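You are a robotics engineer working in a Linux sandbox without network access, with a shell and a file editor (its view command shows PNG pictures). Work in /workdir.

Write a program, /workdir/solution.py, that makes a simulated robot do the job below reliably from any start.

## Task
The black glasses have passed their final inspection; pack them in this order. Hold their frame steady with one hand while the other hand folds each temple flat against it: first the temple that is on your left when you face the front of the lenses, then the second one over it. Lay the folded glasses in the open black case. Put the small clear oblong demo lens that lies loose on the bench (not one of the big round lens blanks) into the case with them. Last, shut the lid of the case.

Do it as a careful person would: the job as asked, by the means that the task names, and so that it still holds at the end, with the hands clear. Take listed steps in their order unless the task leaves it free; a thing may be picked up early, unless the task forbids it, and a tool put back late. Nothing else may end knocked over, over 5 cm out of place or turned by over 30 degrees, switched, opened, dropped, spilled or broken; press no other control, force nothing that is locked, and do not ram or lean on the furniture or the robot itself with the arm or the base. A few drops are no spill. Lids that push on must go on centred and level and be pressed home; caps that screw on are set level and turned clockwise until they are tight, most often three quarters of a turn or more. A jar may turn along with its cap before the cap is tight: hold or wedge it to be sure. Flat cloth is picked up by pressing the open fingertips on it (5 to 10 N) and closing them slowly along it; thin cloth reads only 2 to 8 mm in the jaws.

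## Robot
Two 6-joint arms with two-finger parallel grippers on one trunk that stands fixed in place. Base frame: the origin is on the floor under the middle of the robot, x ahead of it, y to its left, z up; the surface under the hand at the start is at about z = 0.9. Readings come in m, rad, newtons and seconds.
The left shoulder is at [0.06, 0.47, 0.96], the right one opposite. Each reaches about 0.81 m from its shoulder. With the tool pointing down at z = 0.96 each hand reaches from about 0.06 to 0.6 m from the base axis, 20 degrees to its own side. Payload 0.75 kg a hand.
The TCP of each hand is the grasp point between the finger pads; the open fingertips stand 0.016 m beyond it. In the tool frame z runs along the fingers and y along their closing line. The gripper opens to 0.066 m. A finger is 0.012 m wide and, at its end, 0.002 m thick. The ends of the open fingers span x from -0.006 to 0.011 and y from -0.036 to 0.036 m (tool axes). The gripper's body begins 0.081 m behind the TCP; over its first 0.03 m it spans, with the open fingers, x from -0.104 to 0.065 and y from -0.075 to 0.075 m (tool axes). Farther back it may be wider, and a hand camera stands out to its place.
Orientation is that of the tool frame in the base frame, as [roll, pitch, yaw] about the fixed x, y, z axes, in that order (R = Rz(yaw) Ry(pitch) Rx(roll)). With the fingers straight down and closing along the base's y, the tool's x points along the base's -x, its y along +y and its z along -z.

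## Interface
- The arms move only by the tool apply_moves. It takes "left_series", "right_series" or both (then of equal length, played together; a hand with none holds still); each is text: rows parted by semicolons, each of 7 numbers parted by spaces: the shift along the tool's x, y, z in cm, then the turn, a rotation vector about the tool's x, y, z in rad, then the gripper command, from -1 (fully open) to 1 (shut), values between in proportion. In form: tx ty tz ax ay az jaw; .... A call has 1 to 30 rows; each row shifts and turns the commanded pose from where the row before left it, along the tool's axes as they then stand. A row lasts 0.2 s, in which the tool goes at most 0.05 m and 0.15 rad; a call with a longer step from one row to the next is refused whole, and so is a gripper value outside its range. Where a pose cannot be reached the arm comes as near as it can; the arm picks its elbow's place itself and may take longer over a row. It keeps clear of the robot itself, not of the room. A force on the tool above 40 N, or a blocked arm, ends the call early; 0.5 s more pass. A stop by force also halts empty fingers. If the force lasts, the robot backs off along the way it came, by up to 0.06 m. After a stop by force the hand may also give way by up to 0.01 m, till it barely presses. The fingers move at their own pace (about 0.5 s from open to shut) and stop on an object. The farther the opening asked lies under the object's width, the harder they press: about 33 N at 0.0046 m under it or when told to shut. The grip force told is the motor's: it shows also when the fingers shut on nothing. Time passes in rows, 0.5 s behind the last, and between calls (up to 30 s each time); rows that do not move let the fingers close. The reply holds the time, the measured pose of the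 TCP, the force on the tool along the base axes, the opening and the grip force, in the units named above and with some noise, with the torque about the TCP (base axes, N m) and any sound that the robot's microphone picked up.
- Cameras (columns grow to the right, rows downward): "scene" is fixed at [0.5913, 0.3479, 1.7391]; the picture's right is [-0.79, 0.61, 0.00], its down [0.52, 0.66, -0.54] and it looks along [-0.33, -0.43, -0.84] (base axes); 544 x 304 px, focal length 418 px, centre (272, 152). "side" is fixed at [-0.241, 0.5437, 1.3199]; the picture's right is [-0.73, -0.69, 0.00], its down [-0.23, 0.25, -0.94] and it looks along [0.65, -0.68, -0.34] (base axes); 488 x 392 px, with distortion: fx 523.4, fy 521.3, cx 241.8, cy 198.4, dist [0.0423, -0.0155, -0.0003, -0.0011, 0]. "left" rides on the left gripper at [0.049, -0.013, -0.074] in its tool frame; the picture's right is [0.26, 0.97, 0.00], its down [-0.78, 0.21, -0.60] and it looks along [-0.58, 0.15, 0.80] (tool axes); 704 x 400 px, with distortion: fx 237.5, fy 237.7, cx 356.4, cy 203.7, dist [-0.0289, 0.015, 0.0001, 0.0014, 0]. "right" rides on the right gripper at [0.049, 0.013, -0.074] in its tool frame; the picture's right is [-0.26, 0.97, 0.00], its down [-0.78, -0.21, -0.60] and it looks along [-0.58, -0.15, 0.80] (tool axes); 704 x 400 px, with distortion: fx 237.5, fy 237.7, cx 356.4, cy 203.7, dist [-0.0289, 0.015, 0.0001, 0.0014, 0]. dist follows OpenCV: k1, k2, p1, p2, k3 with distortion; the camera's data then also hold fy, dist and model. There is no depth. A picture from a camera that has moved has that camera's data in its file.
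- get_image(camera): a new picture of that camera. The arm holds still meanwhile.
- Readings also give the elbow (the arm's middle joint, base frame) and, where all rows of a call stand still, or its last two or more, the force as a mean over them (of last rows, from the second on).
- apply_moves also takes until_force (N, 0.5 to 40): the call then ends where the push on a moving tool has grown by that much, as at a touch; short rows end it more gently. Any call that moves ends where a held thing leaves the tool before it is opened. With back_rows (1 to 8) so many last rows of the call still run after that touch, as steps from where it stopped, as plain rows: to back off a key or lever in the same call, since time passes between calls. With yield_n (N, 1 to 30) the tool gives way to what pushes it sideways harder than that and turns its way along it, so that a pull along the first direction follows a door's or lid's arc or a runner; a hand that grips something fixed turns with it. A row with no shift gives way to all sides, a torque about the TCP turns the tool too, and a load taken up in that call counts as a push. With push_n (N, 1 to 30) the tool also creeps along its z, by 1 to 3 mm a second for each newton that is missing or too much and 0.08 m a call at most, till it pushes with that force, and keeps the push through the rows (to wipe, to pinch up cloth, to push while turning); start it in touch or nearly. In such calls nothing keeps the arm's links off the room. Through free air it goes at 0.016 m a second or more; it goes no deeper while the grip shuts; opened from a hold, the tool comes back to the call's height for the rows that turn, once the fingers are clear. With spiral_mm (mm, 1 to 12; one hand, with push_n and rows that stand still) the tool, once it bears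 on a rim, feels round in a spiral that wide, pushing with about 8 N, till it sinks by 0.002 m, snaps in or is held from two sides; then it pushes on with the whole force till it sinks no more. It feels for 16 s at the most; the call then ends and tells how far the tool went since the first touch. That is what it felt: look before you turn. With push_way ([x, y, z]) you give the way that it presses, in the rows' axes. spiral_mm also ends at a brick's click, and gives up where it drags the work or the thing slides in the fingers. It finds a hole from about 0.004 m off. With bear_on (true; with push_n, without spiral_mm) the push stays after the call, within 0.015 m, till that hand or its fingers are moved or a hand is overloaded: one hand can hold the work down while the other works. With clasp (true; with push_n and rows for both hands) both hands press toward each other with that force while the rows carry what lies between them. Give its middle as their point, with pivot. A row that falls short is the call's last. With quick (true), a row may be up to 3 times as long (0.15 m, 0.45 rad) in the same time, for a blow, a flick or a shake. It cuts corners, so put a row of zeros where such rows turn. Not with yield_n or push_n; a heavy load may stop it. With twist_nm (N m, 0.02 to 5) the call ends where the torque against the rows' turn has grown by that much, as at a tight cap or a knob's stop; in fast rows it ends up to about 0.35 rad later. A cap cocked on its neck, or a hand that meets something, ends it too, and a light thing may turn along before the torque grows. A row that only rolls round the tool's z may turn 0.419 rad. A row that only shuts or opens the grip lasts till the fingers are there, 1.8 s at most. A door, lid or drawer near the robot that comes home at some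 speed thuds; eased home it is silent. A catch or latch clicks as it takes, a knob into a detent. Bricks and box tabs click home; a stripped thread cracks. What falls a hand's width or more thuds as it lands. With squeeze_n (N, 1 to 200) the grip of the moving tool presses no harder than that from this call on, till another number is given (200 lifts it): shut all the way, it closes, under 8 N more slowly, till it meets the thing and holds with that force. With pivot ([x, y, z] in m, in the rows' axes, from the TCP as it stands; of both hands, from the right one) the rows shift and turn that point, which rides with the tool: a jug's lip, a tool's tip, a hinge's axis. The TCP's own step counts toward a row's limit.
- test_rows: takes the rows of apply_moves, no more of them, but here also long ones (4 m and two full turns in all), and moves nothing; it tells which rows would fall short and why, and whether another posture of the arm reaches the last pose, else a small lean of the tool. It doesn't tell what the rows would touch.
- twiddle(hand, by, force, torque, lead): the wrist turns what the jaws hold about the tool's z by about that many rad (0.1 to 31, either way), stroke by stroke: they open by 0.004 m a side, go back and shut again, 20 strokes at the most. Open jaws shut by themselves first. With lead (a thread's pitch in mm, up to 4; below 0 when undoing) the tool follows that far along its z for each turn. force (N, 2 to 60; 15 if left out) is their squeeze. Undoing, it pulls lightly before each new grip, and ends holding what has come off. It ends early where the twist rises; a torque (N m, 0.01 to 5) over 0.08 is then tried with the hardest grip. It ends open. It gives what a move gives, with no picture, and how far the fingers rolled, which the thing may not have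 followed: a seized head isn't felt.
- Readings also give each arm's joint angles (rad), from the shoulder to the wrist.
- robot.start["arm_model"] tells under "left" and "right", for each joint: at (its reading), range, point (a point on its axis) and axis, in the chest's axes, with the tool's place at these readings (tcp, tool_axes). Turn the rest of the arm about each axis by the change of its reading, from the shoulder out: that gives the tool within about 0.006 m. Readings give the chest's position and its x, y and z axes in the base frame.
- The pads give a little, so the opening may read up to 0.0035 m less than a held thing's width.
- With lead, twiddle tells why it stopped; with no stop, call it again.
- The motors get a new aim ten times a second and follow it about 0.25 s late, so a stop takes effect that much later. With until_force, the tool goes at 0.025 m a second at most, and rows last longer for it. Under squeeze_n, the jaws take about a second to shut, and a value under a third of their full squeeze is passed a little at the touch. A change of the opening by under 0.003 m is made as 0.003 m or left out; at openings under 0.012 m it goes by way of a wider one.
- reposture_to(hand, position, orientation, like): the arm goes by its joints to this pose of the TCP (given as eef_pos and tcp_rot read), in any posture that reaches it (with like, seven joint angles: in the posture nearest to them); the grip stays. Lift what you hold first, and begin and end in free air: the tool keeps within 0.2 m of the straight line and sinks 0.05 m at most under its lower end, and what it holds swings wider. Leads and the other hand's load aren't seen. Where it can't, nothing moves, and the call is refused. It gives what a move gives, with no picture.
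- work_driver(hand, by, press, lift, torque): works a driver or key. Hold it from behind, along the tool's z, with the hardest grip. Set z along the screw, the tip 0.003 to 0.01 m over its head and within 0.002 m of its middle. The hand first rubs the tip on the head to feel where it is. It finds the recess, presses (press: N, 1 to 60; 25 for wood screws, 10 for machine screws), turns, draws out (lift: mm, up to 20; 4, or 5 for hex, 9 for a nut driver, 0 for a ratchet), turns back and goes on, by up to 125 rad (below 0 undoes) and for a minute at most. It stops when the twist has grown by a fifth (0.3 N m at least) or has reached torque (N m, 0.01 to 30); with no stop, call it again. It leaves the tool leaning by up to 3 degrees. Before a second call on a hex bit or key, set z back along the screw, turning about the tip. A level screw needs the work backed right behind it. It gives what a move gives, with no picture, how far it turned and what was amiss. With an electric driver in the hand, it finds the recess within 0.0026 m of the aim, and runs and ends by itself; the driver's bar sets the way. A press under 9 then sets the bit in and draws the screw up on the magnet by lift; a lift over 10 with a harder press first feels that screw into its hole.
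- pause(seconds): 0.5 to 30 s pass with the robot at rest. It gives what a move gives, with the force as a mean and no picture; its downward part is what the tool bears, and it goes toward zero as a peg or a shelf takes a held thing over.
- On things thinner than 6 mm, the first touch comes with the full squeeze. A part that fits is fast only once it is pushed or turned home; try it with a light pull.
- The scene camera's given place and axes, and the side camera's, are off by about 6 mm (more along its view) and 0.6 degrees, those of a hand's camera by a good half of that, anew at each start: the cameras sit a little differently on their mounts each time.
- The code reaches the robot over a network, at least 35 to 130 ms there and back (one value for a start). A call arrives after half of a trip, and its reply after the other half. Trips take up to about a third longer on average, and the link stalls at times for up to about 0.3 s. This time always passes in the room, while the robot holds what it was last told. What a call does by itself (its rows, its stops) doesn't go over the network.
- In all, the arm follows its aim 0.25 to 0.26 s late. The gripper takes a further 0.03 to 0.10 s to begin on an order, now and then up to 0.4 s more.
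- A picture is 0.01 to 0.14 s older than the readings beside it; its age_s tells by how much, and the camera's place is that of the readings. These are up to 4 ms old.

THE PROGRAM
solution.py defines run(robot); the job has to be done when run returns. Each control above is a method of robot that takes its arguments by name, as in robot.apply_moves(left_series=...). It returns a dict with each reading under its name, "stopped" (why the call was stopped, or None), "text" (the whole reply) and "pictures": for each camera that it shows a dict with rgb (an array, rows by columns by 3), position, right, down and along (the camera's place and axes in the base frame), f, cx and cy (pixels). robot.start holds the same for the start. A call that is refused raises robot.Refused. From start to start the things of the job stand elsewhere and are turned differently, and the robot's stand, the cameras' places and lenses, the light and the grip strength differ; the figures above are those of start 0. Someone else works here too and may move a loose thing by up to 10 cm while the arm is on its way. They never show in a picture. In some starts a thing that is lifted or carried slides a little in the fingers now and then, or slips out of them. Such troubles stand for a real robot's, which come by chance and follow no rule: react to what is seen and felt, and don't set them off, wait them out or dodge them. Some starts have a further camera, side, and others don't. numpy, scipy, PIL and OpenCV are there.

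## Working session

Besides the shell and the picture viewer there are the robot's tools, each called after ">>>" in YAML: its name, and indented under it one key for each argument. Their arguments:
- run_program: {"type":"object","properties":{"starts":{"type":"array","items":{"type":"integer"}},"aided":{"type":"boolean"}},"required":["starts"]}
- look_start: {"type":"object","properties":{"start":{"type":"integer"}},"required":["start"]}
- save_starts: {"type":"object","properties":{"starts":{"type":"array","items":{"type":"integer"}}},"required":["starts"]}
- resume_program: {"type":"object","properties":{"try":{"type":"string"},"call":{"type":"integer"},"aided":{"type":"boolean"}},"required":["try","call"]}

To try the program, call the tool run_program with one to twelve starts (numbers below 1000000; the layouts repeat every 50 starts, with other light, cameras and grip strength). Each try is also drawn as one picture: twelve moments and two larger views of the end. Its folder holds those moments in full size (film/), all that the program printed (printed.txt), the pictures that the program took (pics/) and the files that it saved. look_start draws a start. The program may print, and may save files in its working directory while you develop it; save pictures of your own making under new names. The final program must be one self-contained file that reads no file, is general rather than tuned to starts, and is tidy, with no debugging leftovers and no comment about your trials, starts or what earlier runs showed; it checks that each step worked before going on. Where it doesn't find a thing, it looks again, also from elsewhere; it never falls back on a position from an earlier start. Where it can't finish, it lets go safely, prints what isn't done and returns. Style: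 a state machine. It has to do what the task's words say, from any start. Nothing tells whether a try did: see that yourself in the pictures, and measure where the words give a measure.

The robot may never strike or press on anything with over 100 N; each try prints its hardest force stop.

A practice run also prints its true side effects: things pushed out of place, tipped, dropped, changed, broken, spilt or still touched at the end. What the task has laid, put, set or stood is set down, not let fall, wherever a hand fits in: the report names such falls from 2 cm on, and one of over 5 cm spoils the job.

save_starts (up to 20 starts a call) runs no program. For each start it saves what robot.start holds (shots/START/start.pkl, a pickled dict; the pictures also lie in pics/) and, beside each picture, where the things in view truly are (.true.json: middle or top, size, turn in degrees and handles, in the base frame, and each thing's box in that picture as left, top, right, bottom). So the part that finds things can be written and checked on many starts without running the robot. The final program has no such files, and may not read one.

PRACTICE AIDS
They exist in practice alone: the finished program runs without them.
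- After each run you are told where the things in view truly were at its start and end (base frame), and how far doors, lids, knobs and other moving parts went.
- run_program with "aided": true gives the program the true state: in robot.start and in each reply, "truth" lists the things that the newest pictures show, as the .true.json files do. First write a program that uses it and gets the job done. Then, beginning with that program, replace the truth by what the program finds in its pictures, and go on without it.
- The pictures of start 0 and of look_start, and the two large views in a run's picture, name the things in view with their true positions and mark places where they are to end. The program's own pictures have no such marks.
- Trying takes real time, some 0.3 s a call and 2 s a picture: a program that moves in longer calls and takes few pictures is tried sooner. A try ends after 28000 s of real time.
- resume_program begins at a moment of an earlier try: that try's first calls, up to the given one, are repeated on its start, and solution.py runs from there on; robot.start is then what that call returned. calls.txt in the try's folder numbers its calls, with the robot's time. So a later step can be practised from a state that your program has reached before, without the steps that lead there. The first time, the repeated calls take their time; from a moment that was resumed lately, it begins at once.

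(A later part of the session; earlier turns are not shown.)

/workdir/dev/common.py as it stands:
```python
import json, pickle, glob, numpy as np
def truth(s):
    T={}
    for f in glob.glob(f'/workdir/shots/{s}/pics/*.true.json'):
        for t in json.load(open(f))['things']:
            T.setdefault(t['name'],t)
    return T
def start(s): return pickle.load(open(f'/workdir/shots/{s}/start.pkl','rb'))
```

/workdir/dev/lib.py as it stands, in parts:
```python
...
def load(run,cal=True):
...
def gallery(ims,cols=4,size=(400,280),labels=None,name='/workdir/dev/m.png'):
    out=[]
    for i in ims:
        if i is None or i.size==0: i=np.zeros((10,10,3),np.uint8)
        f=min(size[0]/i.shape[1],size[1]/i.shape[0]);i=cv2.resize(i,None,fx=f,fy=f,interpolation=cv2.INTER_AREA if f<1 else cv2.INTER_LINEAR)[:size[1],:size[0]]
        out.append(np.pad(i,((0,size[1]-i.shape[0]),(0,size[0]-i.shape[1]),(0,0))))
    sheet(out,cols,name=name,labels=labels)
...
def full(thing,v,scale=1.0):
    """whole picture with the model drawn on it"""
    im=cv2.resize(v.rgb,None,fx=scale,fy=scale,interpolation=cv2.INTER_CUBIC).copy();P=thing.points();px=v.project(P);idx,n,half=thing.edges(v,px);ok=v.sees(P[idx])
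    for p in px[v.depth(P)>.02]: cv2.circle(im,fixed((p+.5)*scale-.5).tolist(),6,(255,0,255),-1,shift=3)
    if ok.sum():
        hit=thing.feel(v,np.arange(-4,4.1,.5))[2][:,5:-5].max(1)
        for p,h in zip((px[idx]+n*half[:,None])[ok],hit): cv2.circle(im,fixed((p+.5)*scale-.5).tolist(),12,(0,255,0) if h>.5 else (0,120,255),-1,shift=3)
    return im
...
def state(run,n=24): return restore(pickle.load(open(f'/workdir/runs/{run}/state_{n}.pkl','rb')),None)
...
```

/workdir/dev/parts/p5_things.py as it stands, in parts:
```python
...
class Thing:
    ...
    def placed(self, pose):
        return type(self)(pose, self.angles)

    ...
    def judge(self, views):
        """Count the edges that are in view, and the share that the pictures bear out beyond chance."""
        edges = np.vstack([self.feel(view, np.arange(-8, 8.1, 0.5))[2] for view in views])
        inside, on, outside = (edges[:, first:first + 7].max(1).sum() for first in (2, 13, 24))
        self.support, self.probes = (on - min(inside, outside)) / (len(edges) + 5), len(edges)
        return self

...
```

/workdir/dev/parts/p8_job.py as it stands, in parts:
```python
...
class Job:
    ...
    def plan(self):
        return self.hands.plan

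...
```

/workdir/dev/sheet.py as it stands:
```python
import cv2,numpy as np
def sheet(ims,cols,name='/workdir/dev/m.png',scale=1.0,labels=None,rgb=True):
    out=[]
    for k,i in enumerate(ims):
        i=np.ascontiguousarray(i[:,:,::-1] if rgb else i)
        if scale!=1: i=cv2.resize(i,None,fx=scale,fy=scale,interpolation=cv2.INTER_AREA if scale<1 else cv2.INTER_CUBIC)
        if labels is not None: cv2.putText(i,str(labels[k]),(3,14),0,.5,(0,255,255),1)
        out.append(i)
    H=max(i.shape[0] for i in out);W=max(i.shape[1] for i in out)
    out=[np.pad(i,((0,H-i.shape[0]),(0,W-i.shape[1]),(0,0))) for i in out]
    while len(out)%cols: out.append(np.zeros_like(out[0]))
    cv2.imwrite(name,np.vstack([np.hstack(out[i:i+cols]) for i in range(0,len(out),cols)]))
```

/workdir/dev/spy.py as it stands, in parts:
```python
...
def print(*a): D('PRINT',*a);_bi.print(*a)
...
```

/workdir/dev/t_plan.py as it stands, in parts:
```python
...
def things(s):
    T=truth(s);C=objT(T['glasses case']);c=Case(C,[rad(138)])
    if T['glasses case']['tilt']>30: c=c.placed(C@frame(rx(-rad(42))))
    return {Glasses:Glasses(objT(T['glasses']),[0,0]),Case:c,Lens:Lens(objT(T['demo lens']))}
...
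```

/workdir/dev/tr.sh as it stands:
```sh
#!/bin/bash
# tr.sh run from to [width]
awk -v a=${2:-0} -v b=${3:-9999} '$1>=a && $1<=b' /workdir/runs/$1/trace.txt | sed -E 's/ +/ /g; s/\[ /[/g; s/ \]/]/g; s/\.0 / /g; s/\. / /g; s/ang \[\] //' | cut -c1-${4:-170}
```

```bash
cd /workdir/dev; ./tr.sh 024_start18 0 9999 200
```

```text
 0 0 SURVEY cpu 0 | sses [358 -14 918] y-87 t0 l 0 r 0 lens [483 -188 902] y-157 t0 case [492 164 915] y49 t0 b 138.0
 24 23 found Case [493.5 166.4 913.2] rot [0.3 -0.2 48.9] ang [138.1] sup 0.66/1088
 24 23 found Glasses [361.8 -13.1 915.6] rot [-0 -0.1 -86.4] ang [-0.4 0.3] sup 0.86/1877
 24 23 found Lens [485.5 -187.1 900.3] rot [0.1 -0.6 23.1] sup 0.58/646
 24 23 edge 0.34
 24 23 TAKE_GLASSES cpu 15 | sses [358 -14 918] y-87 t0 l 0 r 0 lens [483 -188 902] y-157 t0 case [492 164 915] y49 t0 b 138.0
 24 23 errand left lean 0 
 27 49 track Glasses [362.1 -11.9 915.7] rot [-1.7 -0.1 -86.6] ang [-0.6 0.3] sup 0.73/106 newest 0.73/106
 30 52 track Glasses [362 -11.4 916.5] rot [-2.5 -0.5 -86.7] ang [-1 0.3] sup 0.70/191 newest 0.64/79
 33 56 grasp left 0.0071
 35 58 load Glasses [37.8 -4.2 18.3] rot [180 0 -5.] ang [-1 0.3] sup 0.21/56 w 0.0071 err [2 1 -3.] tilt 1/3
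 35 58 FOLD_FIRST cpu 16 | sses [361 -14 949] y-87 t1 l 0 r 0.1 lens [483 -188 902] y-157 t0 case [492 164 915] y49 t0 b 138.0
 37 63 load Glasses [37.8 -4.2 18.3] rot [180 0 -5.] ang [-1 0.3] sup 0.20/56 w 0.0071 err [4 2 -5.] tilt 39/38
 38 63 temple Glasses [37.8 -4.2 18.3] rot [180 0 -5.] ang [0 0.3] sup 0.00/0 | sses [427 59 951] y155 t39 l 0 r 0.1 lens [483 -188 902] y-157 t0 case [492 164 915] y49 t0 b 138.0
 46 78 temple Glasses [37.8 -4.2 18.3] rot [180 0 -5.] ang [77 0.3] sup 0.00/0 | sses [427 60 948] y155 t38 l 77.5 r 0.1 lens [483 -188 902] y-157 t0 case [492 164 915] y49 t0 b 138.0
 48 80 temple Glasses [37.8 -4.2 18.3] rot [180 0 -5.] ang [88.5 0.3] sup 0.00/0 | sses [428 60 948] y155 t38 l 89 r 0.1 lens [483 -188 902] y-157 t0 case [492 164 915] y49 t0 b 138.0
 50 82 temple Glasses [37.8 -4.2 18.3] rot [180 0 -5.] ang [88.5 0.3] sup 0.00/0 | sses [428 61 947] y155 t38 l 89 r 0.1 lens [483 -188 902] y-157 t0 case [492 164 915] y49 t0 b 138.0
 50 82 FOLD_SECOND cpu 18 | sses [428 61 947] y155 t38 l 89 r 0.1 lens [483 -188 902] y-157 t0 case [492 164 915] y49 t0 b 138.0
 51 82 load Glasses [37.8 -4.2 18.3] rot [180 0 -5.] ang [88.5 0.3] sup 0.28/54 w 0.0071 err [3 2 -4.] tilt 38/38
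 52 82 temple Glasses [37.8 -4.2 18.3] rot [180 0 -5.] ang [88.5 0.] sup 0.00/0 | sses [428 60 947] y155 t38 l 89 r 0.1 lens [483 -188 902] y-157 t0 case [492 164 915] y49 t0 b 138.0
 59 106 temple Glasses [37.8 -4.2 18.3] rot [180 0 -5.] ang [88.5 75.] sup 0.00/0 | sses [427 60 945] y155 t37 l 89 r 75.4 lens [483 -188 902] y-157 t0 case [492 164 915] y49 t0 b 138.0
 61 108 temple Glasses [37.8 -4.2 18.3] rot [180 0 -5.] ang [88.5 85.] sup 0.00/0 | sses [428 61 945] y155 t37 l 89 r 85.2 lens [483 -188 902] y-157 t0 case [492 164 915] y49 t0 b 138.0
 63 110 temple Glasses [37.8 -4.2 18.3] rot [180 0 -5.] ang [88.5 85.] sup 0.00/0 | sses [428 61 945] y155 t37 l 89 r 85.2 lens [483 -188 902] y-157 t0 case [492 164 915] y49 t0 b 138.0
 63 110 STOW_GLASSES cpu 20 | sses [428 61 945] y155 t37 l 89 r 85.2 lens [483 -188 902] y-157 t0 case [492 164 915] y49 t0 b 138.0
 69 126 track Case [494.8 166.4 911.6] rot [-0 0.3 48.8] ang [138.3] sup 0.65/247 newest 0.62/93
 69 126 load Glasses [37.8 -4.2 18.3] rot [180 0 -5.] ang [88.5 85.] sup 0.32/54 w 0.0071 err [3 2 -3.] tilt 35/35
 71 131 load Glasses [37.8 -4.2 18.3] rot [180 0 -5.] ang [88.5 85.] sup 0.31/54 w 0.0071 err [4 1 -4.] tilt 7/6
 71 131 track Case [495.7 164.6 913.6] rot [0.1 0.4 48.1] ang [138.2] sup 0.56/90 newest 0.56/90
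 73 132 load Glasses [37.8 -4.2 18.3] rot [180 0 -5.] ang [88.5 85.] sup 0.28/54 w 0.0071 err [3 0 -3.] tilt 3/2
 73 132 track Case [495.6 165 912.9] rot [0.7 0.7 48.2] ang [138.] sup 0.60/150 newest 0.61/60
 84 147 track Case [495.2 165.6 910.9] rot [0.2 0.6 48.7] ang [139.] sup 0.57/434 newest 0.58/106
 84 147 packed Glasses [1.5 -12.6 5.2] rot [0.3 0.8 -0.5] ang [88.2 85.2] 0.77
 84 147 TAKE_LENS cpu 20 | sses [503 156 921] y48 t0 l 89 r 85.2 lens [483 -188 902] y-157 t0 case [492 164 915] y49 t0 b 138.0
 84 147 errand right lean 20 Lens [420 -0 902.5] rot [0 0 20.] sup 0.00/0
 87 154 track Lens [484.9 -187.8 900.5] rot [0 -0.7 22.4] sup 0.90/80 newest 0.90/80
 90 157 track Lens [485.1 -187.9 900.2] rot [-0.1 -0.8 22.5] sup 0.90/160 newest 0.86/80
 96 166 grasp right 0.0310
 98 167 load Lens [12.6 -0.1 13.9] rot [178.8 -20.4 178.5] sup 0.88/62 w 0.0310 err [2 -0 -2.] tilt 0/2
 98 167 SET_DOWN cpu 21 | sses [503 156 921] y48 t0 l 89 r 85.2 lens [471 -191 931] y-157 t0 case [492 164 915] y49 t0 b 138.0
 100 170 load Lens [12.6 -0.1 13.9] rot [178.8 -20.4 178.5] sup 0.83/62 w 0.0307 err [2 -0 -1.] tilt 1/0
 102 172 load Lens [14.6 -0.2 13.4] rot [177.4 -20 179.4] sup 0.87/64 w 0.0307 err [2 -0 -2.] tilt 2/1
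 110 180 track Lens [419.5 0.1 900.9] rot [-0.4 -0.4 19.4] sup 0.87/80 newest 0.87/80
 110 180 TAKE_LENS cpu 21 | sses [503 156 921] y48 t0 l 89 r 85.2 lens [418 0 902] y-161 t0 case [492 164 915] y49 t0 b 138.0
 110 180 errand left lean 20 
 113 189 track Lens [420.8 1.5 900.9] rot [-0.4 -0.4 19.4] sup 0.84/80 newest 0.84/80
 115 191 track Lens [420.8 1.4 900.6] rot [-0.3 -0.4 19.6] sup 0.89/160 newest 0.88/80
 124 205 PRINT TAKE_LENS: the grip has missed: the fingers stopped 0 mm apart
 124 205 RECOVER cpu 22 | sses [503 156 921] y48 t0 l 89 r 85.2 lens [420 13 902] y-151 t0 case [492 164 915] y49 t0 b 138.0
 125 206 TAKE_LENS cpu 22 | sses [503 156 921] y48 t0 l 89 r 85.2 lens [420 13 902] y-151 t0 case [492 164 915] y49 t0 b 138.0
 125 206 errand left lean 10 
 127 208 track Lens [422.1 13.6 900.2] rot [-0.3 -0.4 29.7] sup 0.91/80 newest 0.91/80
 129 210 track Lens [422.1 13.6 900.4] rot [-0.3 -0.4 29.5] sup 0.93/160 newest 0.90/80
 133 216 grasp left 0.0512
 135 218 load Lens [2.6 0.1 16.3] rot [-168.6 -0.4 -89.3] sup 0.91/64 w 0.0512 err [3 1 -3.] tilt 2/1
 135 218 STOW_LENS cpu 22 | sses [503 156 921] y48 t0 l 89 r 85.2 lens [418 11 935] y-152 t2 case [492 164 915] y49 t0 b 138.0
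 136 221 STOPPED stopped in row 7 (left hand): the held thing left the tool; the commanded pose is now the measured one
 136 221 PRINT STOW_LENS: a move was cut short: stopped in row 7 (left hand): the held thing left the tool; the commanded pose is now the measured one
 136 221 RECOVER cpu 22 | sses [503 156 921] y48 t0 l 89 r 85.2 lens [444 26 902] y-152 t0 case [492 164 915] y49 t0 b 138.0
 137 221 lose Lens [425.7 136.9 1047.3] rot [8.3 -9.8 5.7] sup 0.00/0 slipped out of the fingers
 137 221 PRINT RECOVER: lost track of the demo lens: slipped out of the fingers
 137 221 RECOVER cpu 22 | sses [503 156 921] y48 t0 l 89 r 85.2 lens [444 26 902] y-152 t0 case [492 164 915] y49 t0 b 138.0
 149 236 found Lens [445.8 27.9 900.4] rot [-0.2 -0.2 -152.4] sup 0.80/240
 149 236 TAKE_LENS cpu 23 | sses [503 156 921] y48 t0 l 89 r 85.2 lens [444 26 902] y-152 t0 case [492 164 915] y49 t0 b 138.0
 149 236 errand left lean 10 
 151 241 track Lens [445.7 26.8 900.] rot [-0.2 -0.2 -151.7] sup 0.88/80 newest 0.88/80
 158 247 track Lens [445.8 26.7 899.9] rot [-0.3 -0.3 -152.] sup 0.93/160 newest 0.92/80
 163 255 grasp left 0.0508
 165 256 load Lens [-3 -0.2 12.7] rot [172.2 1 90.1] sup 0.90/60 w 0.0508 err [3 1 -1.] tilt 1/2
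 165 256 STOW_LENS cpu 23 | sses [503 156 921] y48 t0 l 89 r 85.2 lens [440 31 932] y-152 t1 case [492 164 915] y49 t0 b 138.0
 169 263 track Case [494.1 166.1 911.5] rot [0.4 -0.3 48.8] ang [139.3] sup 0.68/307 newest 0.52/157
 169 263 load Lens [-3.7 -0.5 11.2] rot [175.3 -0.1 87.7] sup 0.59/58 w 0.0505 err [1 2 -0.] tilt 22/16
 171 266 load Lens [-6.2 -0.3 11.2] rot [171 0.3 87.5] sup 0.83/58 w 0.0496 err [3 3 -1.] tilt 16/14
 171 266 track Case [494.2 166.6 912.8] rot [0.8 0 48.9] ang [139.1] sup 0.59/124 newest 0.59/124
 178 273 load Lens [-6.2 -0.3 11.2] rot [171 0.3 87.5] sup 0.70/58 w 0.0496 err [3 3 -2.] tilt 11/9
 178 273 track Case [494.1 166.8 912.9] rot [0.9 -0 48.9] ang [139.3] sup 0.63/230 newest 0.65/106
 188 286 track Case [494.9 166.9 911.5] rot [0.9 -0.1 48.9] ang [139.3] sup 0.62/420 newest 0.71/96
 188 286 packed Glasses [1.8 -12.8 6.1] rot [-0.3 0.4 -0.] ang [88.4 85.5] 0.75
 188 286 packed Lens [0.2 12.3 -5.4] rot [-28.1 -1.4 1.9] 0.50
 188 286 RAISE_LID cpu 24 | sses [503 156 921] y48 t0 l 89 r 85.2 lens [482 173 911] y50 t20 case [492 164 915] y49 t0 b 138.0
 188 286 lidgrip goal 76 shift 0.000 phi 14 cant 36
 190 291 track Case [494.7 165.6 912.8] rot [0.6 -0.2 49.1] ang [138.8] sup 0.67/75 newest 0.67/75
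 195 296 track Case [494.8 165.5 912.5] rot [-0.1 -0.4 49.] ang [137.7] sup 0.62/142 newest 0.56/66
 198 301 grasp left 0.0074
 207 319 lid Case [497.7 165.2 912.3] rot [-0.1 0.1 48.9] ang [72.8] sup 0.71/206
 207 319 SHUT_LID cpu 25 | sses [506 155 921] y48 t0 l 89 r 85.2 lens [483 173 910] y50 t18 case [495 163 915] y49 t0 b 73.1
 209 324 track Case [497.7 165.2 912.3] rot [-0.1 0.1 48.9] ang [72.8] sup 0.71/206 newest 0.35/61
 212 327 lose Case [497.7 165.2 912.3] rot [-0.1 0.1 48.9] ang [72.8] sup 0.71/206 not seen in place
 212 327 PRINT SHUT_LID: lost track of the case: not seen in place
 212 327 RECOVER cpu 26 | sses [506 155 921] y48 t0 l 89 r 85.2 lens [483 173 910] y50 t18 case [495 163 915] y49 t0 b 73.1
 218 335 found Case [496.8 165.7 912.1] rot [0.2 -0.1 50.1] ang [72.] sup 0.56/224
 218 335 SHUT_LID cpu 27 | sses [506 155 921] y48 t0 l 89 r 85.2 lens [483 173 910] y50 t18 case [495 163 915] y49 t0 b 73.1
 220 339 lose Case [496.8 165.7 912.1] rot [0.2 -0.1 50.1] ang [72.] sup 0.56/224 not seen in place
 220 339 PRINT SHUT_LID: lost track of the case: not seen in place
 220 339 RECOVER cpu 27 | sses [476 184 964] y51 t58 l 89 r 85.2 lens [460 184 972] y46 t27 case [459 193 978] y50 t54 b 138.0
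 232 356 found Case [421.1 241.7 931.1] rot [-41.9 0.5 42.5] ang [137.7] sup 0.67/487
 232 356 RIGHT_CASE cpu 30 | sses [419 239 927] y43 t49 l 89 r 85.2 lens [389 300 906] y31 t0 case [420 240 932] y42 t42 b 138.0
 234 360 track Case [420.2 241.1 931.7] rot [-42.1 0.4 42.1] ang [137.6] sup 0.61/106 newest 0.61/106
 239 364 track Case [420.6 241.4 932.7] rot [-42.4 0.4 42.2] ang [138.4] sup 0.56/192 newest 0.55/83
 249 379 lid Case [434.1 228.3 913.4] rot [0.1 0.2 42.6] ang [138.3] sup 0.55/514
 249 379 RAISE_LID cpu 31 | sses [430 228 911] y43 t91 l 89 r 85.2 lens [400 283 936] y44 t42 case [432 226 915] y42 t0 b 138.0
 249 379 lidgrip goal 76 shift 0.000 phi 14 cant 27
 251 384 track Case [434.8 227.6 913.8] rot [0 0.3 42.3] ang [138.5] sup 0.58/78 newest 0.58/78
 253 386 track Case [434.9 227.7 914.4] rot [0.2 0.9 42.] ang [139.3] sup 0.56/150 newest 0.51/73
 256 392 grasp left 0.0077
 266 412 lid Case [432.4 229 913.3] rot [0 0 42.2] ang [73.2] sup 0.58/213
 266 412 SHUT_LID cpu 32 | sses [427 228 911] y43 t91 l 89 r 85.2 lens [422 248 932] y15 t170 case [430 227 915] y42 t0 b 71.3
 268 417 track Case [429.7 228.3 913.4] rot [0.1 -0 41.8] ang [72.2] sup 0.46/60 newest 0.46/60
 271 420 track Case [429.6 228.3 913.9] rot [0 -0.1 41.9] ang [71.7] sup 0.45/109 newest 0.40/48
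 273 426 heard: click
 280 435 lid Case [431.4 227.7 913.9] rot [0 -0.1 42.4] ang [0.] sup 0.00/0
 280 435 FINISH cpu 33 | sses [427 228 911] y43 t91 l 89 r 85.2 lens [428 245 931] y32 t174 case [430 227 915] y42 t0 b 0.2
 281 441 PRINT The glasses and the lens are packed.
 281 441 END real 536 s, cpu 33 s | sses [427 228 911] y43 t91 l 89 r 85.2 lens [428 245 931] y32 t174 case [430 227 915] y42 t0 b 0.2
```

```bash
cd /workdir/dev; cat t_calls.py; python3 t_calls.py 024_start18 left 205 221 "glasses case"; ls ../runs/024_start18/pics | tail -40 | tr '\n' ' '
```

```text
from lib import *
run,side,a,z=sys.argv[1],sys.argv[2],int(sys.argv[3]),int(sys.argv[4])
L=pickle.load(open(f'/workdir/runs/{run}/log.pkl','rb'))
st=sorted(glob.glob(f'/workdir/runs/{run}/state_*.pkl'),key=lambda f:int(f.split('_')[-1][:-4]))[-1];d=pickle.load(open(st,'rb'))
arm=Arm.__new__(Arm);arm.__dict__.update(d['arms'][side=='right'])
for n,name,k,r,T in L['log']:
    if a<=n<=z and name!='get_image':
        arm.take_readings(r);P=arm.pose;t=T.get(sys.argv[5] if sys.argv[5:] else 'demo lens',{})
        print(n,'rows',k.get(side+'_series','').count(';')+1,'tips',(carry(P,TIPS)*1e3).round(1),'z',P[:3,2].round(2),'y',P[:3,1].round(2),'F',r[side+'_force'],'w %.4f g %.0f'%(arm.width,r[side+'_grasp_force']),'elb %.2f'%arm.joints[2],(np.array(t['centre'])*1e3).round(),t['yaw'],t['tilt'])
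206 rows 11 tips [ 480.3  286.4 1060. ] z [-0.   -0.58 -0.82] y [ 0.7   0.58 -0.41] F [19.0, -3.0, 5.3] w 0.0660 g 0 elb 1.34 [495. 163. 915.] 49.0 0
208 rows 18 tips [ 452.5  205.6 1089. ] z [ 0.03 -0.02 -1.  ] y [-0.76  0.65 -0.04] F [-19.3, 12.9, -13.9] w 0.0000 g 23 elb 0.79 [495. 163. 915.] 49.0 0
210 rows 4 tips [ 452.6  203.6 1038.2] z [ 0.   -0.01 -1.  ] y [-0.75  0.66 -0.01] F [20.9, -13.5, 9.7] w 0.0000 g 23 elb 1.00 [495. 163. 915.] 49.0 0
211 rows 2 tips [ 452.3  204.6 1036.5] z [-0. -0. -1.] y [-0.75  0.66 -0.  ] F [8.3, -6.2, 0.0] w 0.0000 g 23 elb 1.01 [495. 163. 915.] 49.0 0
213 rows 12 tips [ 405.3  125.  1034.3] z [ 0.41  0.42 -0.81] y [-0.1   0.9   0.42] F [-11.4, 20.7, -7.7] w 0.0660 g 0 elb 0.93 [495. 163. 915.] 49.0 0
215 rows 6 tips [ 446.4  166.8 1058.6] z [ 0.15  0.14 -0.98] y [-0.01  0.99  0.14] F [-0.4, -1.5, -7.0] w 0.0660 g 0 elb 0.79 [495. 163. 915.] 49.0 0
217 rows 11 tips [489.3 203.2 998.1] z [-0.15 -0.15 -0.98] y [-0.71  0.7   0.  ] F [4.0, -1.9, 6.1] w 0.0660 g 0 elb 0.83 [495. 163. 915.] 49.0 0
219 rows 7 tips [ 451.8  205.2 1088.6] z [ 0.03 -0.02 -1.  ] y [-0.77  0.64 -0.03] F [-0.2, 1.4, -9.2] w 0.0170 g 33 elb 0.79 [459. 193. 978.] 50.0 54
221 rows 12 tips [ 404.4  123.6 1031.8] z [ 0.41  0.41 -0.81] y [-0.09  0.91  0.41] F [-1.4, 2.3, 3.4] w 0.0660 g 0 elb 0.95 [420. 240. 932.] 42.0 42
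258_left.json 258_left.png 260_left.json 260_left.png 262_left.json 262_left.png 264_left.json 264_left.png 266_left.json 266_left.png 268_left.json 268_left.png 274_left.json 274_left.png 280_left.json 280_left.png 282_left.json 282_left.png 284_left.json 284_left.png 287_left.json 287_left.png 289_left.json 289_left.png 299_left.json 299_left.png 301_left.json 301_left.png 303_left.json 303_left.png 305_left.json 305_left.png 308_left.json 308_left.png 314_left.json 314_left.png 316_left.json 316_left.png 318_left.json 318_left.png 
```

```bash
cd /workdir/dev; ./tr.sh 024_start19 60 9999 200
```

```text
 61 106 temple Glasses [25.1 -4.2 35.7] rot [-176.6 -33.9 -6.] ang [89 73.5] sup 0.00/0 | sses [341 64 950] y170 t37 l 89 r 73.6 lens [373 -200 902] y-30 t0 case [451 190 915] y-26 t0 b 138.0
 63 108 temple Glasses [25.1 -4.2 35.7] rot [-176.6 -33.9 -6.] ang [89 85.] sup 0.00/0 | sses [341 64 950] y170 t37 l 89 r 84.9 lens [373 -200 902] y-30 t0 case [451 190 915] y-26 t0 b 138.0
 65 110 temple Glasses [25.1 -4.2 35.7] rot [-176.6 -33.9 -6.] ang [89 85.] sup 0.00/0 | sses [341 64 950] y170 t37 l 89 r 85.2 lens [373 -200 902] y-30 t0 case [451 190 915] y-26 t0 b 138.0
 65 110 STOW_GLASSES cpu 20 | sses [341 64 950] y170 t37 l 89 r 85.2 lens [373 -200 902] y-30 t0 case [451 190 915] y-26 t0 b 138.0
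 71 127 track Case [452.6 187.5 914.7] rot [0.6 -0.4 -26.7] ang [139.8] sup 0.70/253 newest 0.73/130
 71 127 load Glasses [25.1 -4.2 35.7] rot [-176.6 -33.9 -6.] ang [89 85.] sup 0.29/81 w 0.0070 err [2 -2 -0.] tilt 48/48
 73 133 load Glasses [25.1 -4.2 35.7] rot [-176.6 -33.9 -6.] ang [89 85.] sup 0.17/81 w 0.0070 err [4 -2 1.] tilt 1/0
 73 133 track Case [454.7 188.7 915.6] rot [0.7 0.3 -26.8] ang [138.7] sup 0.79/100 newest 0.79/100
 75 134 load Glasses [25.1 -4.2 35.7] rot [-176.6 -33.9 -6.] ang [89 85.] sup 0.25/81 w 0.0070 err [5 -3 1.] tilt 1/1
 75 134 track Case [455.2 188.3 916.7] rot [1 0.3 -26.4] ang [136.7] sup 0.83/168 newest 0.80/72
 89 153 track Case [453.8 189.3 914.8] rot [0.7 -0.3 -26.4] ang [139.2] sup 0.67/483 newest 0.70/158
 89 153 packed Glasses [1.5 -6 6.3] rot [1 0.4 -0.] ang [89.2 85.3] 0.76
 89 153 TAKE_LENS cpu 21 | sses [448 182 921] y-26 t0 l 88.9 r 85 lens [373 -200 902] y-30 t0 case [451 190 915] y-26 t0 b 138.0
 89 153 errand right lean 0 Lens [330 -0 902.5] rot [0 0 -20.] sup 0.00/0
 93 164 track Lens [374.6 -202.2 902.9] rot [0 0 -30.2] sup 0.85/80 newest 0.85/80
 96 166 track Lens [374.7 -202.2 902.7] rot [0.1 -0.2 -30.2] sup 0.88/160 newest 0.86/80
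 100 173 grasp right 0.0312
 102 174 load Lens [3 0 14.1] rot [180 0 180.] sup 0.76/54 w 0.0312 err [2 -2 1.] tilt 1/0
 102 174 SET_DOWN cpu 22 | sses [448 182 921] y-26 t0 l 88.9 r 85 lens [373 -200 934] y-31 t1 case [451 190 915] y-26 t0 b 138.0
 104 177 load Lens [3 0 14.1] rot [180 0 180.] sup 0.75/54 w 0.0312 err [3 -2 0.] tilt 4/4
 107 180 load Lens [3 0 14.1] rot [180 0 180.] sup 0.75/54 w 0.0312 err [3 -2 0.] tilt 1/0
 113 186 track Lens [329 -0.8 902.4] rot [-0.1 -0.2 -20.4] sup 0.89/80 newest 0.89/80
 113 186 TAKE_LENS cpu 22 | sses [448 182 921] y-26 t0 l 88.9 r 85 lens [326 1 902] y-20 t0 case [451 190 915] y-26 t0 b 138.0
 113 186 errand left lean 10 
 116 195 track Lens [327.8 0.1 902.2] rot [-0.2 -0.2 -20.4] sup 0.86/80 newest 0.86/80
 120 198 track Lens [328 0.1 902.4] rot [-0.3 -0.1 -20.3] sup 0.89/160 newest 0.87/80
 126 206 grasp left 0.0510
 128 208 load Lens [8.8 0.3 14.6] rot [-170 -3.2 91.5] sup 0.82/68 w 0.0510 err [1 -1 -1.] tilt 1/2
 128 208 STOW_LENS cpu 22 | sses [448 182 921] y-26 t0 l 88.9 r 85 lens [331 11 930] y-20 t1 case [451 190 915] y-26 t0 b 138.0
 132 214 track Case [453.1 189.3 914.7] rot [0.6 -0.3 -26.4] ang [139.1] sup 0.65/320 newest 0.66/143
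 132 214 load Lens [8.8 0.3 14.6] rot [-170 -3.2 91.5] sup 0.60/68 w 0.0510 err [2 -1 -0.] tilt 9/6
 135 223 load Lens [8.8 0.3 14.6] rot [-170 -3.2 91.5] sup 0.76/68 w 0.0510 err [4 -2 -0.] tilt 9/10
 135 223 track Case [455 186.8 915.6] rot [0.2 -0.3 -26.5] ang [138.5] sup 0.74/134 newest 0.74/134
 139 226 load Lens [8.8 0.3 14.6] rot [-170 -3.2 91.5] sup 0.81/68 w 0.0510 err [4 -3 -0.] tilt 9/10
 139 226 track Case [455 186.5 915.6] rot [0.1 0 -26.2] ang [138.2] sup 0.78/241 newest 0.77/107
 149 239 track Case [453.7 186.7 915.1] rot [0.2 -0.2 -26.5] ang [139.5] sup 0.87/513 newest 0.90/161
 149 239 packed Glasses [1.8 -6.7 4.4] rot [0.8 0.5 0.1] ang [89 85.4] 0.62
 149 239 packed Lens [3.3 17.5 -6.3] rot [20.7 1.1 -178.7] 0.63
 149 239 RAISE_LID cpu 23 | sses [448 182 921] y-26 t0 l 88.9 r 85 lens [461 204 911] y155 t21 case [451 190 915] y-26 t0 b 138.0
 149 239 lidgrip goal 76 shift 0.000 phi 60 cant 27
 151 242 track Case [453 186.6 914.6] rot [0.8 0 -26.3] ang [139.8] sup 0.62/113 newest 0.62/113
 158 248 track Case [452.8 186.9 915.1] rot [0.9 0.1 -26.3] ang [139.7] sup 0.61/216 newest 0.59/103
 161 254 grasp left 0.0020
 171 272 lid Case [438.6 164.4 914.1] rot [-0.2 0.2 -28.6] ang [103.2] sup 0.74/448
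 171 272 RAISE_LID cpu 24 | sses [435 176 921] y-24 t0 l 88.9 r 85.1 lens [430 189 915] y151 t128 case [435 167 915] y-29 t0 b 103.8
 171 272 lidgrip goal 76 shift 0.000 phi 45 cant 0
 173 278 track Case [437.1 163.2 914.8] rot [-0.1 0.5 -28.9] ang [104.9] sup 0.80/99 newest 0.80/99
 176 280 track Case [436.2 163.3 915.2] rot [0.2 0.2 -29.1] ang [105.] sup 0.81/173 newest 0.75/74
 182 288 grasp left 0.0115
 191 302 lid Case [435.7 160.4 914.5] rot [-0 -0.1 -29.2] ang [75.6] sup 0.58/312
 191 302 SHUT_LID cpu 25 | sses [435 172 921] y-24 t0 l 89 r 85.1 lens [429 186 915] y151 t128 case [434 163 915] y-29 t0 b 74.1
 193 305 track Case [436.2 161.8 915.7] rot [0.3 -0.2 -29.2] ang [75.2] sup 0.73/62 newest 0.73/62
 195 306 track Case [436.4 161.8 916.1] rot [0.6 -0.2 -29.1] ang [75.6] sup 0.80/107 newest 0.84/45
 197 313 heard: click
 204 320 lid Case [436.9 161.3 915.8] rot [0.5 -0.2 -29.] ang [0.] sup 0.00/0
 204 320 FINISH cpu 26 | sses [435 172 921] y-24 t0 l 89 r 85.1 lens [429 186 915] y151 t128 case [434 163 915] y-29 t0 b 0.2
 205 327 PRINT The glasses and the lens are packed.
 205 327 END real 427 s, cpu 26 s | sses [435 172 921] y-24 t0 l 89 r 85.1 lens [429 186 915] y151 t128 case [434 163 915] y-29 t0 b 0.2
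```

```bash
cd /workdir/dev; ./tr.sh 024_start14 150 9999 170; cat > t_x.py <<'E'
from lib import *
ims=[];lab=[]
for run,ns,n0 in (('024_start18',(209,212),207),):
    L,b,V=load(run)
    c=state(run,n0).plan.things[Case]
    for v in V:
        if v.n in ns: ims.append(full(c,v));t=c.placed(c.pose).judge([v]);lab.append(f'{run} {v.n} {t.support:.2f}/{t.probes}'); ims.append(v.rgb);lab.append('')
gallery(ims,2,(704,400),lab)
E
python3 t_x.py
```

```text
 152 247 track Case [378.5 194.8 912.4] rot [0.2 -0 61.7] ang [138.5] sup 0.57/471 newest 0.59/141
 152 247 packed Glasses [-1.9 -10.1 7.4] rot [0.6 0.1 -1.8] ang [88.9 86.] 0.73
 152 247 packed Lens [-0.9 14.4 -2.8] rot [-1.5 0.1 -179.6] 0.54
 152 247 RAISE_LID cpu 25 | sses [385 193 921] y61 t0 l 89 r 85.2 lens [361 207 910] y-117 t19 case [375 201 915] y63 t0 b 138.0
 152 247 lidgrip goal 76 shift 0.000 phi 14 cant 0
 154 253 track Case [377.1 196.1 910.9] rot [0.2 -0.3 61.3] ang [138.] sup 0.54/44 newest 0.54/44
 156 255 track Case [376.6 195.8 911.6] rot [-0 -0.6 61.4] ang [137.7] sup 0.56/80 newest 0.55/36
 159 259 grasp left 0.0068
 168 274 lid Case [376.9 197.6 911.4] rot [0.1 -0.1 60.2] ang [73.4] sup 0.48/260
 168 274 SHUT_LID cpu 26 | sses [385 195 921] y59 t0 l 89 r 85.2 lens [361 209 910] y-118 t19 case [375 202 915] y61 t0 b 72.2
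 170 278 track Case [376.9 197.6 911.4] rot [0.1 -0.1 60.2] ang [73.4] sup 0.48/260 newest 0.38/66
 172 280 lose Case [376.9 197.6 911.4] rot [0.1 -0.1 60.2] ang [73.4] sup 0.48/260 not seen in place
 172 280 PRINT SHUT_LID: lost track of the case: not seen in place
 172 280 RECOVER cpu 27 | sses [385 195 921] y59 t0 l 89 r 85.2 lens [361 209 910] y-118 t19 case [375 202 915] y61 t0 b 72.2
 178 288 found Case [375.8 197 914.5] rot [0 0.2 60.5] ang [72.] sup 0.55/216
 178 288 SHUT_LID cpu 28 | sses [385 195 921] y59 t0 l 89 r 85.2 lens [361 209 910] y-118 t19 case [375 202 915] y61 t0 b 72.2
 180 292 track Case [375.8 197 914.5] rot [0 0.2 60.5] ang [72.] sup 0.55/216 newest 0.39/67
 183 295 lose Case [375.8 197 914.5] rot [0 0.2 60.5] ang [72.] sup 0.55/216 not seen in place
 183 295 PRINT SHUT_LID: lost track of the case: not seen in place
 183 295 RECOVER cpu 29 | sses [385 195 921] y59 t0 l 89 r 85.2 lens [361 209 910] y-118 t19 case [375 202 915] y61 t0 b 72.2
 189 304 found Case [375 196.4 914.9] rot [-0.2 0.1 60.] ang [72.5] sup 0.55/224
 189 304 SHUT_LID cpu 30 | sses [384 194 921] y59 t0 l 89 r 85.2 lens [360 209 910] y-118 t19 case [374 202 915] y61 t0 b 73.7
 191 308 track Case [375 196.4 914.9] rot [-0.2 0.1 60.] ang [72.5] sup 0.55/224 newest 0.38/66
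 193 310 lose Case [375 196.4 914.9] rot [-0.2 0.1 60.] ang [72.5] sup 0.55/224 not seen in place
 193 310 PRINT SHUT_LID: lost track of the case: not seen in place
 193 310 RECOVER cpu 31 | sses [384 194 921] y59 t0 l 89 r 85.2 lens [360 209 910] y-118 t19 case [374 202 915] y61 t0 b 73.7
 199 319 found Case [375.5 196.9 914.4] rot [-0.1 0.1 60.2] ang [73.] sup 0.55/227
 199 319 SHUT_LID cpu 32 | sses [384 194 921] y59 t0 l 89 r 85.2 lens [360 209 910] y-118 t19 case [374 202 915] y61 t0 b 73.7
 201 323 track Case [375.5 196.9 914.4] rot [-0.1 0.1 60.2] ang [73.] sup 0.55/227 newest 0.35/66
 204 325 track Case [375.5 196.9 914.4] rot [-0.1 0.1 60.2] ang [73.] sup 0.55/227 newest 0.28/51
 206 332 heard: click
 213 342 lid Case [377.2 195.9 914.5] rot [-0.1 0.1 59.7] ang [0.] sup 0.00/0
 213 342 FINISH cpu 33 | sses [384 194 921] y59 t0 l 89 r 85.2 lens [360 209 910] y-118 t18 case [374 202 915] y61 t0 b 0.2
 214 346 PRINT The glasses and the lens are packed.
 214 346 END real 457 s, cpu 33 s | sses [384 194 921] y59 t0 l 89 r 85.2 lens [360 209 910] y-118 t18 case [374 202 915] y61 t0 b 0.2
```

View /workdir/dev/m.png

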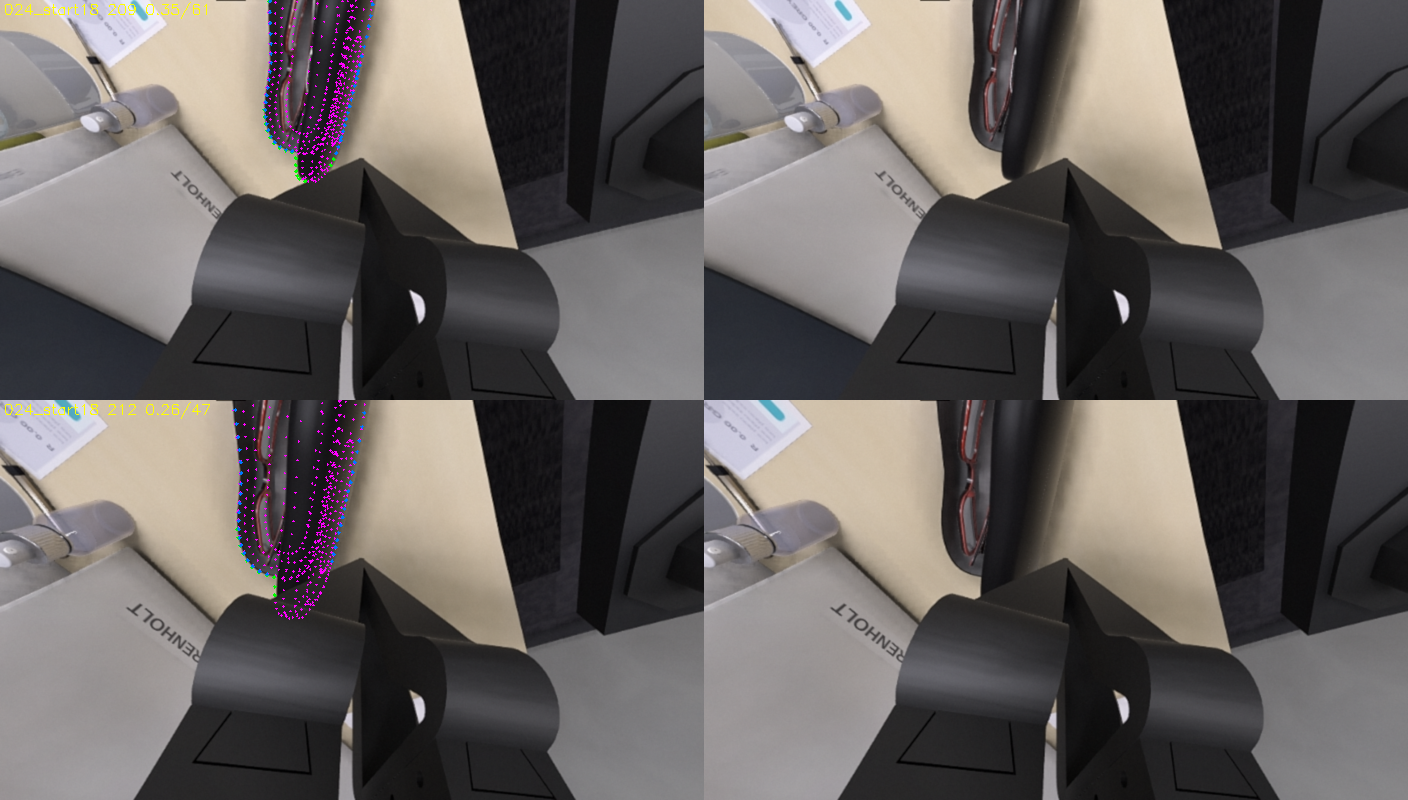

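```bash
cd /workdir/dev; for r in ../runs/02[0-4]_*; do awk -v r=$(basename $r) '/lidgrip/{g=$5" "$9" "$11; on=1; next} on&&/grasp/{w=$5} on&&/PRINT/{print r,g,w,$0; on=0} on&&/ lid Case/{s=$0; sub(/.*ang/,"",s); print r,"goal/phi/cant",g,"w",w,"->",s; on=0}' $r/trace.txt; done; python3 t_calls.py 024_start19 left 157 166 "glasses case"
```

```text
020_start1 goal/phi/cant 76 0  w 0.0109 ->  [75.3] sup 0.66/259
021_start10 132 60 0    95  160 PRINT RIGHT_CASE: a move was cut short: stopped in row 2 (left hand): the force on the tool passed its limit at 40 N (the readings are from after the stop); the commanded pose is now the measured one
021_start10 132 60 -15   104  170 PRINT RIGHT_CASE: a move was cut short: stopped in row 2 (left hand): the force on the tool passed its limit at 40 N (the readings are from after the stop); the commanded pose is now the measured one
021_start10 132 60 -27 0.0030  126  203 PRINT RIGHT_CASE: lost track of the case: not seen in place
021_start10 goal/phi/cant 132 75 0 w 0.0050 ->  [138.3] sup 0.63/417
021_start10 goal/phi/cant 76 24 -27 w 0.0116 ->  [75.6] sup 0.53/406
021_start2 goal/phi/cant 76 14 36 w 0.0072 ->  [73.4] sup 0.69/224
021_start4 goal/phi/cant 119 24 36 w 0.0120 ->  [123.8] sup 0.72/480
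021_start4 goal/phi/cant 76 45 -15 w 0.0113 ->  [76.6] sup 0.72/411
022_start12 goal/phi/cant 76 45 0 w 0.0109 ->  [78.5] sup 0.73/328
022_start36 goal/phi/cant 119 90 36 w 0.0024 ->  [117.1] sup 0.67/447
022_start36 goal/phi/cant 82 75 27 w 0.0021 ->  [92.7] sup 0.65/446
022_start36 goal/phi/cant 76 45 27 w 0.0119 ->  [73.] sup 0.59/389
022_start5 goal/phi/cant 105 60 15 w 0.0065 ->  [125.8] sup 0.79/462
022_start5 goal/phi/cant 76 45 0 w 0.0120 ->  [75.5] sup 0.70/411
022_start6 goal/phi/cant 76 45 0 w 0.0107 ->  [80.] sup 0.55/410
022_start7 76 45 -15 0.0109  144  227 PRINT RAISE_LID: the left arm cannot go that way
022_start7 goal/phi/cant 76 14 -36 w 0.0074 ->  [72.5] sup 0.71/462
022_start8 goal/phi/cant 76 45 0 w 0.0107 ->  [74.7] sup 0.61/397
022_start9 goal/phi/cant 76 14 0 w 0.0070 ->  [75.8] sup 0.63/381
024_start11 goal/phi/cant 76 45 0 w 0.0108 ->  [79.9] sup 0.68/369
024_start13 goal/phi/cant 76 45 -27 w 0.0112 ->  [73.] sup 0.65/460
024_start14 goal/phi/cant 76 14 0 w 0.0068 ->  [73.4] sup 0.48/260
024_start15 goal/phi/cant 103 90 -15 w 0.0029 ->  [98.9] sup 0.79/497
024_start15 goal/phi/cant 76 45 0 w 0.0112 ->  [74.8] sup 0.73/491
024_start16 goal/phi/cant 103 90 0 w 0.0027 ->  [99.6] sup 0.69/475
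024_start16 goal/phi/cant 76 45 0 w 0.0122 ->  [75.5] sup 0.54/412
024_start17 goal/phi/cant 76 45 36 w 0.0108 ->  [78.] sup 0.65/236
024_start18 goal/phi/cant 76 14 36 w 0.0074 ->  [72.8] sup 0.71/206
024_start18 goal/phi/cant 76 14 27 w 0.0077 ->  [73.2] sup 0.58/213
024_start19 goal/phi/cant 76 60 27 w 0.0020 ->  [103.2] sup 0.74/448
024_start19 goal/phi/cant 76 45 0 w 0.0115 ->  [75.6] sup 0.58/312
024_start20 goal/phi/cant 76 45 -27 w 0.0112 ->  [83.6] sup 0.63/434
024_start21 goal/phi/cant 76 45 0 w 0.0112 ->  [75.4] sup 0.65/312
157 rows 2 tips [483.2 273.2 993.3] z [ 0.49 -0.05 -0.87] y [0.43 0.88 0.19] F [-1.3, 0.1, 3.6] w 0.0340 g 0 elb 1.76 [451. 190. 915.] -26.0 0
159 rows 5 tips [496.3 272.5 966.1] z [ 0.48 -0.04 -0.87] y [0.43 0.88 0.2 ] F [-10.4, 4.5, 1.7] w 0.0340 g 0 elb 1.76 [451. 190. 915.] -26.0 0
160 rows 2 tips [497.1 272.4 964.4] z [ 0.48 -0.04 -0.87] y [0.44 0.88 0.2 ] F [-12.1, 6.7, 0.1] w 0.0020 g 17 elb 1.75 [446. 178. 954.] -26.0 24
161 rows 2 tips [497.6 273.1 964.7] z [ 0.48 -0.04 -0.87] y [0.44 0.88 0.2 ] F [-8.9, 7.4, -0.7] w 0.0020 g 17 elb 1.75 [447. 178. 954.] -26.0 24
162 rows 30 tips [471.  224.4 999.1] z [ 0.77  0.52 -0.36] y [0.17 0.38 0.91] F [-7.1, 14.0, 0.2] w 0.0020 g 17 elb 1.65 [437. 166. 919.] -29.0 4
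163 rows 6 tips [ 466.3  215.5 1000.4] z [ 0.79  0.56 -0.24] y [0.11 0.25 0.96] F [-7.4, 14.3, 1.4] w 0.0020 g 17 elb 1.64 [435. 166. 918.] -30.0 2
164 rows 2 tips [ 466.7  214.6 1001.3] z [ 0.79  0.56 -0.23] y [0.1  0.25 0.96] F [-6.6, 13.5, 1.2] w 0.0340 g 0 elb 1.63 [435. 167. 915.] -29.0 0
165 rows 5 tips [ 429.5  189.2 1014.5] z [ 0.8   0.55 -0.22] y [0.1  0.25 0.96] F [2.5, -1.7, -8.3] w 0.0340 g 0 elb 1.61 [435. 167. 915.] -29.0 0
166 rows 12 tips [ 380.8  147.8 1076.6] z [ 0.4   0.4  -0.82] y [-0.09  0.91  0.4 ] F [0.5, -1.5, -7.0] w 0.0660 g 0 elb 1.00 [435. 167. 915.] -29.0 0
```

```bash
cd /workdir/dev; cat common.py; ls ../shots | sort -n | tr '\n' ' '; python3 - <<'E'
from lib import *
for s in sorted(int(d) for d in os.listdir('/workdir/shots')):
    T=truth(s);c=T['glasses case'] if isinstance(T,dict) else None
    if c['tilt']>2: print(s,c)
E
./tr.sh 022_start36 0 9999 190 | grep -v "track\|load\|temple"; ls ../runs/022_start36 | grep -v state; cat ../runs/022_start36/printed.txt
```

```text
import json, pickle, glob, numpy as np
def truth(s):
    T={}
    for f in glob.glob(f'/workdir/shots/{s}/pics/*.true.json'):
        for t in json.load(open(f))['things']:
            T.setdefault(t['name'],t)
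    return T
def start(s): return pickle.load(open(f'/workdir/shots/{s}/start.pkl','rb'))
0 1 2 3 4 5 6 7 8 9 10 11 12 13 14 15 16 17 18 19 20 21 22 23 24 25 26 27 28 29 30 31 32 33 34 35 36 37 38 39 36 {'name': 'glasses case', 'centre': [0.549, 0.223, 0.932], 'size': [0.172, 0.073, 0.03], 'yaw': -44.0, 'tilt': 42, 'foot_top_z': [0.897, 0.968], 'box': [183, 234, 244, 268]}
 0 0 SURVEY cpu 0 | sses [366 -80 918] y-93 t0 l 0 r 0 lens [403 -339 902] y156 t0 case [549 223 932] y-44 t42 b 138.0
 24 21 found Case [555.1 222.8 932.5] rot [-41.7 -0.3 -44.4] ang [139.4] sup 0.46/775
 24 21 found Glasses [363.8 -78.6 919.7] rot [-0.3 -0.2 -93.3] ang [-0.4 0.1] sup 0.70/1828
 24 21 found Lens [398.2 -338.1 906.3] rot [-0.1 -0.3 -24.3] sup 0.66/360
 24 21 edge 0.33
 24 21 RIGHT_CASE cpu 14 | sses [366 -80 918] y-93 t0 l 0 r 0 lens [403 -339 902] y156 t0 case [549 223 932] y-44 t42 b 138.0
 38 60 lid Case [545.4 207.1 912.8] rot [-0.1 -0.1 -39.2] ang [138.8] sup 0.68/501
 38 60 TAKE_GLASSES cpu 15 | sses [366 -80 918] y-93 t0 l 0 r 0 lens [403 -339 902] y156 t0 case [538 208 915] y-39 t0 b 138.0
 38 60 errand left lean 24 
 45 72 grasp left 0.0073
 47 73 FOLD_FIRST cpu 16 | sses [368 -71 948] y-94 t0 l 0.6 r 0 lens [403 -339 902] y156 t0 case [538 208 915] y-39 t0 b 138.0
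 64 97 FOLD_SECOND cpu 17 | sses [387 60 948] y170 t36 l 89 r 0 lens [403 -339 902] y156 t0 case [538 208 915] y-39 t0 b 138.0
 78 125 STOW_GLASSES cpu 19 | sses [386 60 946] y170 t36 l 89 r 85.2 lens [403 -339 902] y156 t0 case [538 208 915] y-39 t0 b 138.0
 99 167 packed Glasses [1.9 -11.2 3.5] rot [-0.3 0.4 -1.] ang [89.2 85.4] 0.62
 99 167 TAKE_LENS cpu 20 | sses [531 196 921] y-40 t0 l 89 r 85.1 lens [403 -339 902] y156 t0 case [538 208 915] y-39 t0 b 138.0
 99 167 errand right lean 10 Lens [410 -0 902.5] rot [0 0 -20.] sup 0.00/0
 108 183 grasp right 0.0511
 110 184 SET_DOWN cpu 20 | sses [531 196 921] y-40 t0 l 89 r 85.1 lens [401 -350 931] y156 t2 case [538 208 915] y-39 t0 b 138.0
 119 194 TAKE_LENS cpu 20 | sses [531 196 921] y-40 t0 l 89 r 85.1 lens [413 0 902] y161 t0 case [538 208 915] y-39 t0 b 138.0
 119 194 errand left lean 20 
 128 210 grasp left 0.0508
 130 212 STOW_LENS cpu 21 | sses [531 196 921] y-40 t0 l 89 r 85.1 lens [418 7 929] y162 t0 case [538 208 915] y-39 t0 b 138.0
 151 244 packed Glasses [3.5 -16.2 5.7] rot [-0.2 3.4 -0.8] ang [89.3 85.9] 0.57
 151 244 packed Lens [2.9 14.7 -5.3] rot [4.9 1.6 178.1] 0.67
 151 244 RAISE_LID cpu 22 | sses [528 193 921] y-39 t0 l 89 r 85.2 lens [550 218 910] y-40 t15 case [538 208 915] y-39 t0 b 138.0
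 151 244 lidgrip goal 119 shift 0.000 phi 90 cant 36
 160 263 grasp left 0.0024
 169 278 lid Case [546.4 208.8 912.5] rot [0.1 -0.1 -39.3] ang [117.1] sup 0.67/447
 169 278 RAISE_LID cpu 23 | sses [528 195 921] y-39 t0 l 89 r 85.2 lens [551 220 910] y-40 t15 case [539 210 915] y-39 t0 b 115.5
 169 278 lidgrip goal 82 shift 0.000 phi 75 cant 27
 176 289 grasp left 0.0021
 185 308 lid Case [537.6 200.6 912.4] rot [-0.2 -0.1 -38.5] ang [92.7] sup 0.65/446
 185 308 RAISE_LID cpu 25 | sses [521 188 921] y-38 t0 l 89 r 85.2 lens [534 209 911] y-38 t23 case [531 202 915] y-38 t0 b 91.0
 185 308 lidgrip goal 76 shift 0.000 phi 45 cant 27
 193 319 grasp left 0.0119
 202 336 lid Case [537.2 201.7 912.4] rot [-0.1 -0 -38.9] ang [73.] sup 0.59/389
 202 336 SHUT_LID cpu 26 | sses [521 189 921] y-39 t0 l 89 r 85.2 lens [533 210 911] y-38 t22 case [530 203 915] y-39 t0 b 71.9
 209 352 heard: click
 216 362 lid Case [537.6 202.2 913.2] rot [-0.3 -0.1 -38.4] ang [0.] sup 0.00/0
 216 362 FINISH cpu 27 | sses [520 189 921] y-39 t0 l 89 r 85.2 lens [533 210 911] y-38 t22 case [530 203 915] y-39 t0 b 0.1
 217 366 PRINT The glasses and the lens are packed.
 217 366 END real 491 s, cpu 27 s | sses [520 189 921] y-39 t0 l 89 r 85.2 lens [533 210 911] y-38 t22 case [530 203 915] y-39 t0 b 0.1
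calls.txt
film
film.png
log.pkl
pics
printed.txt
solution.py
trace.txt
The glasses and the lens are packed.
```

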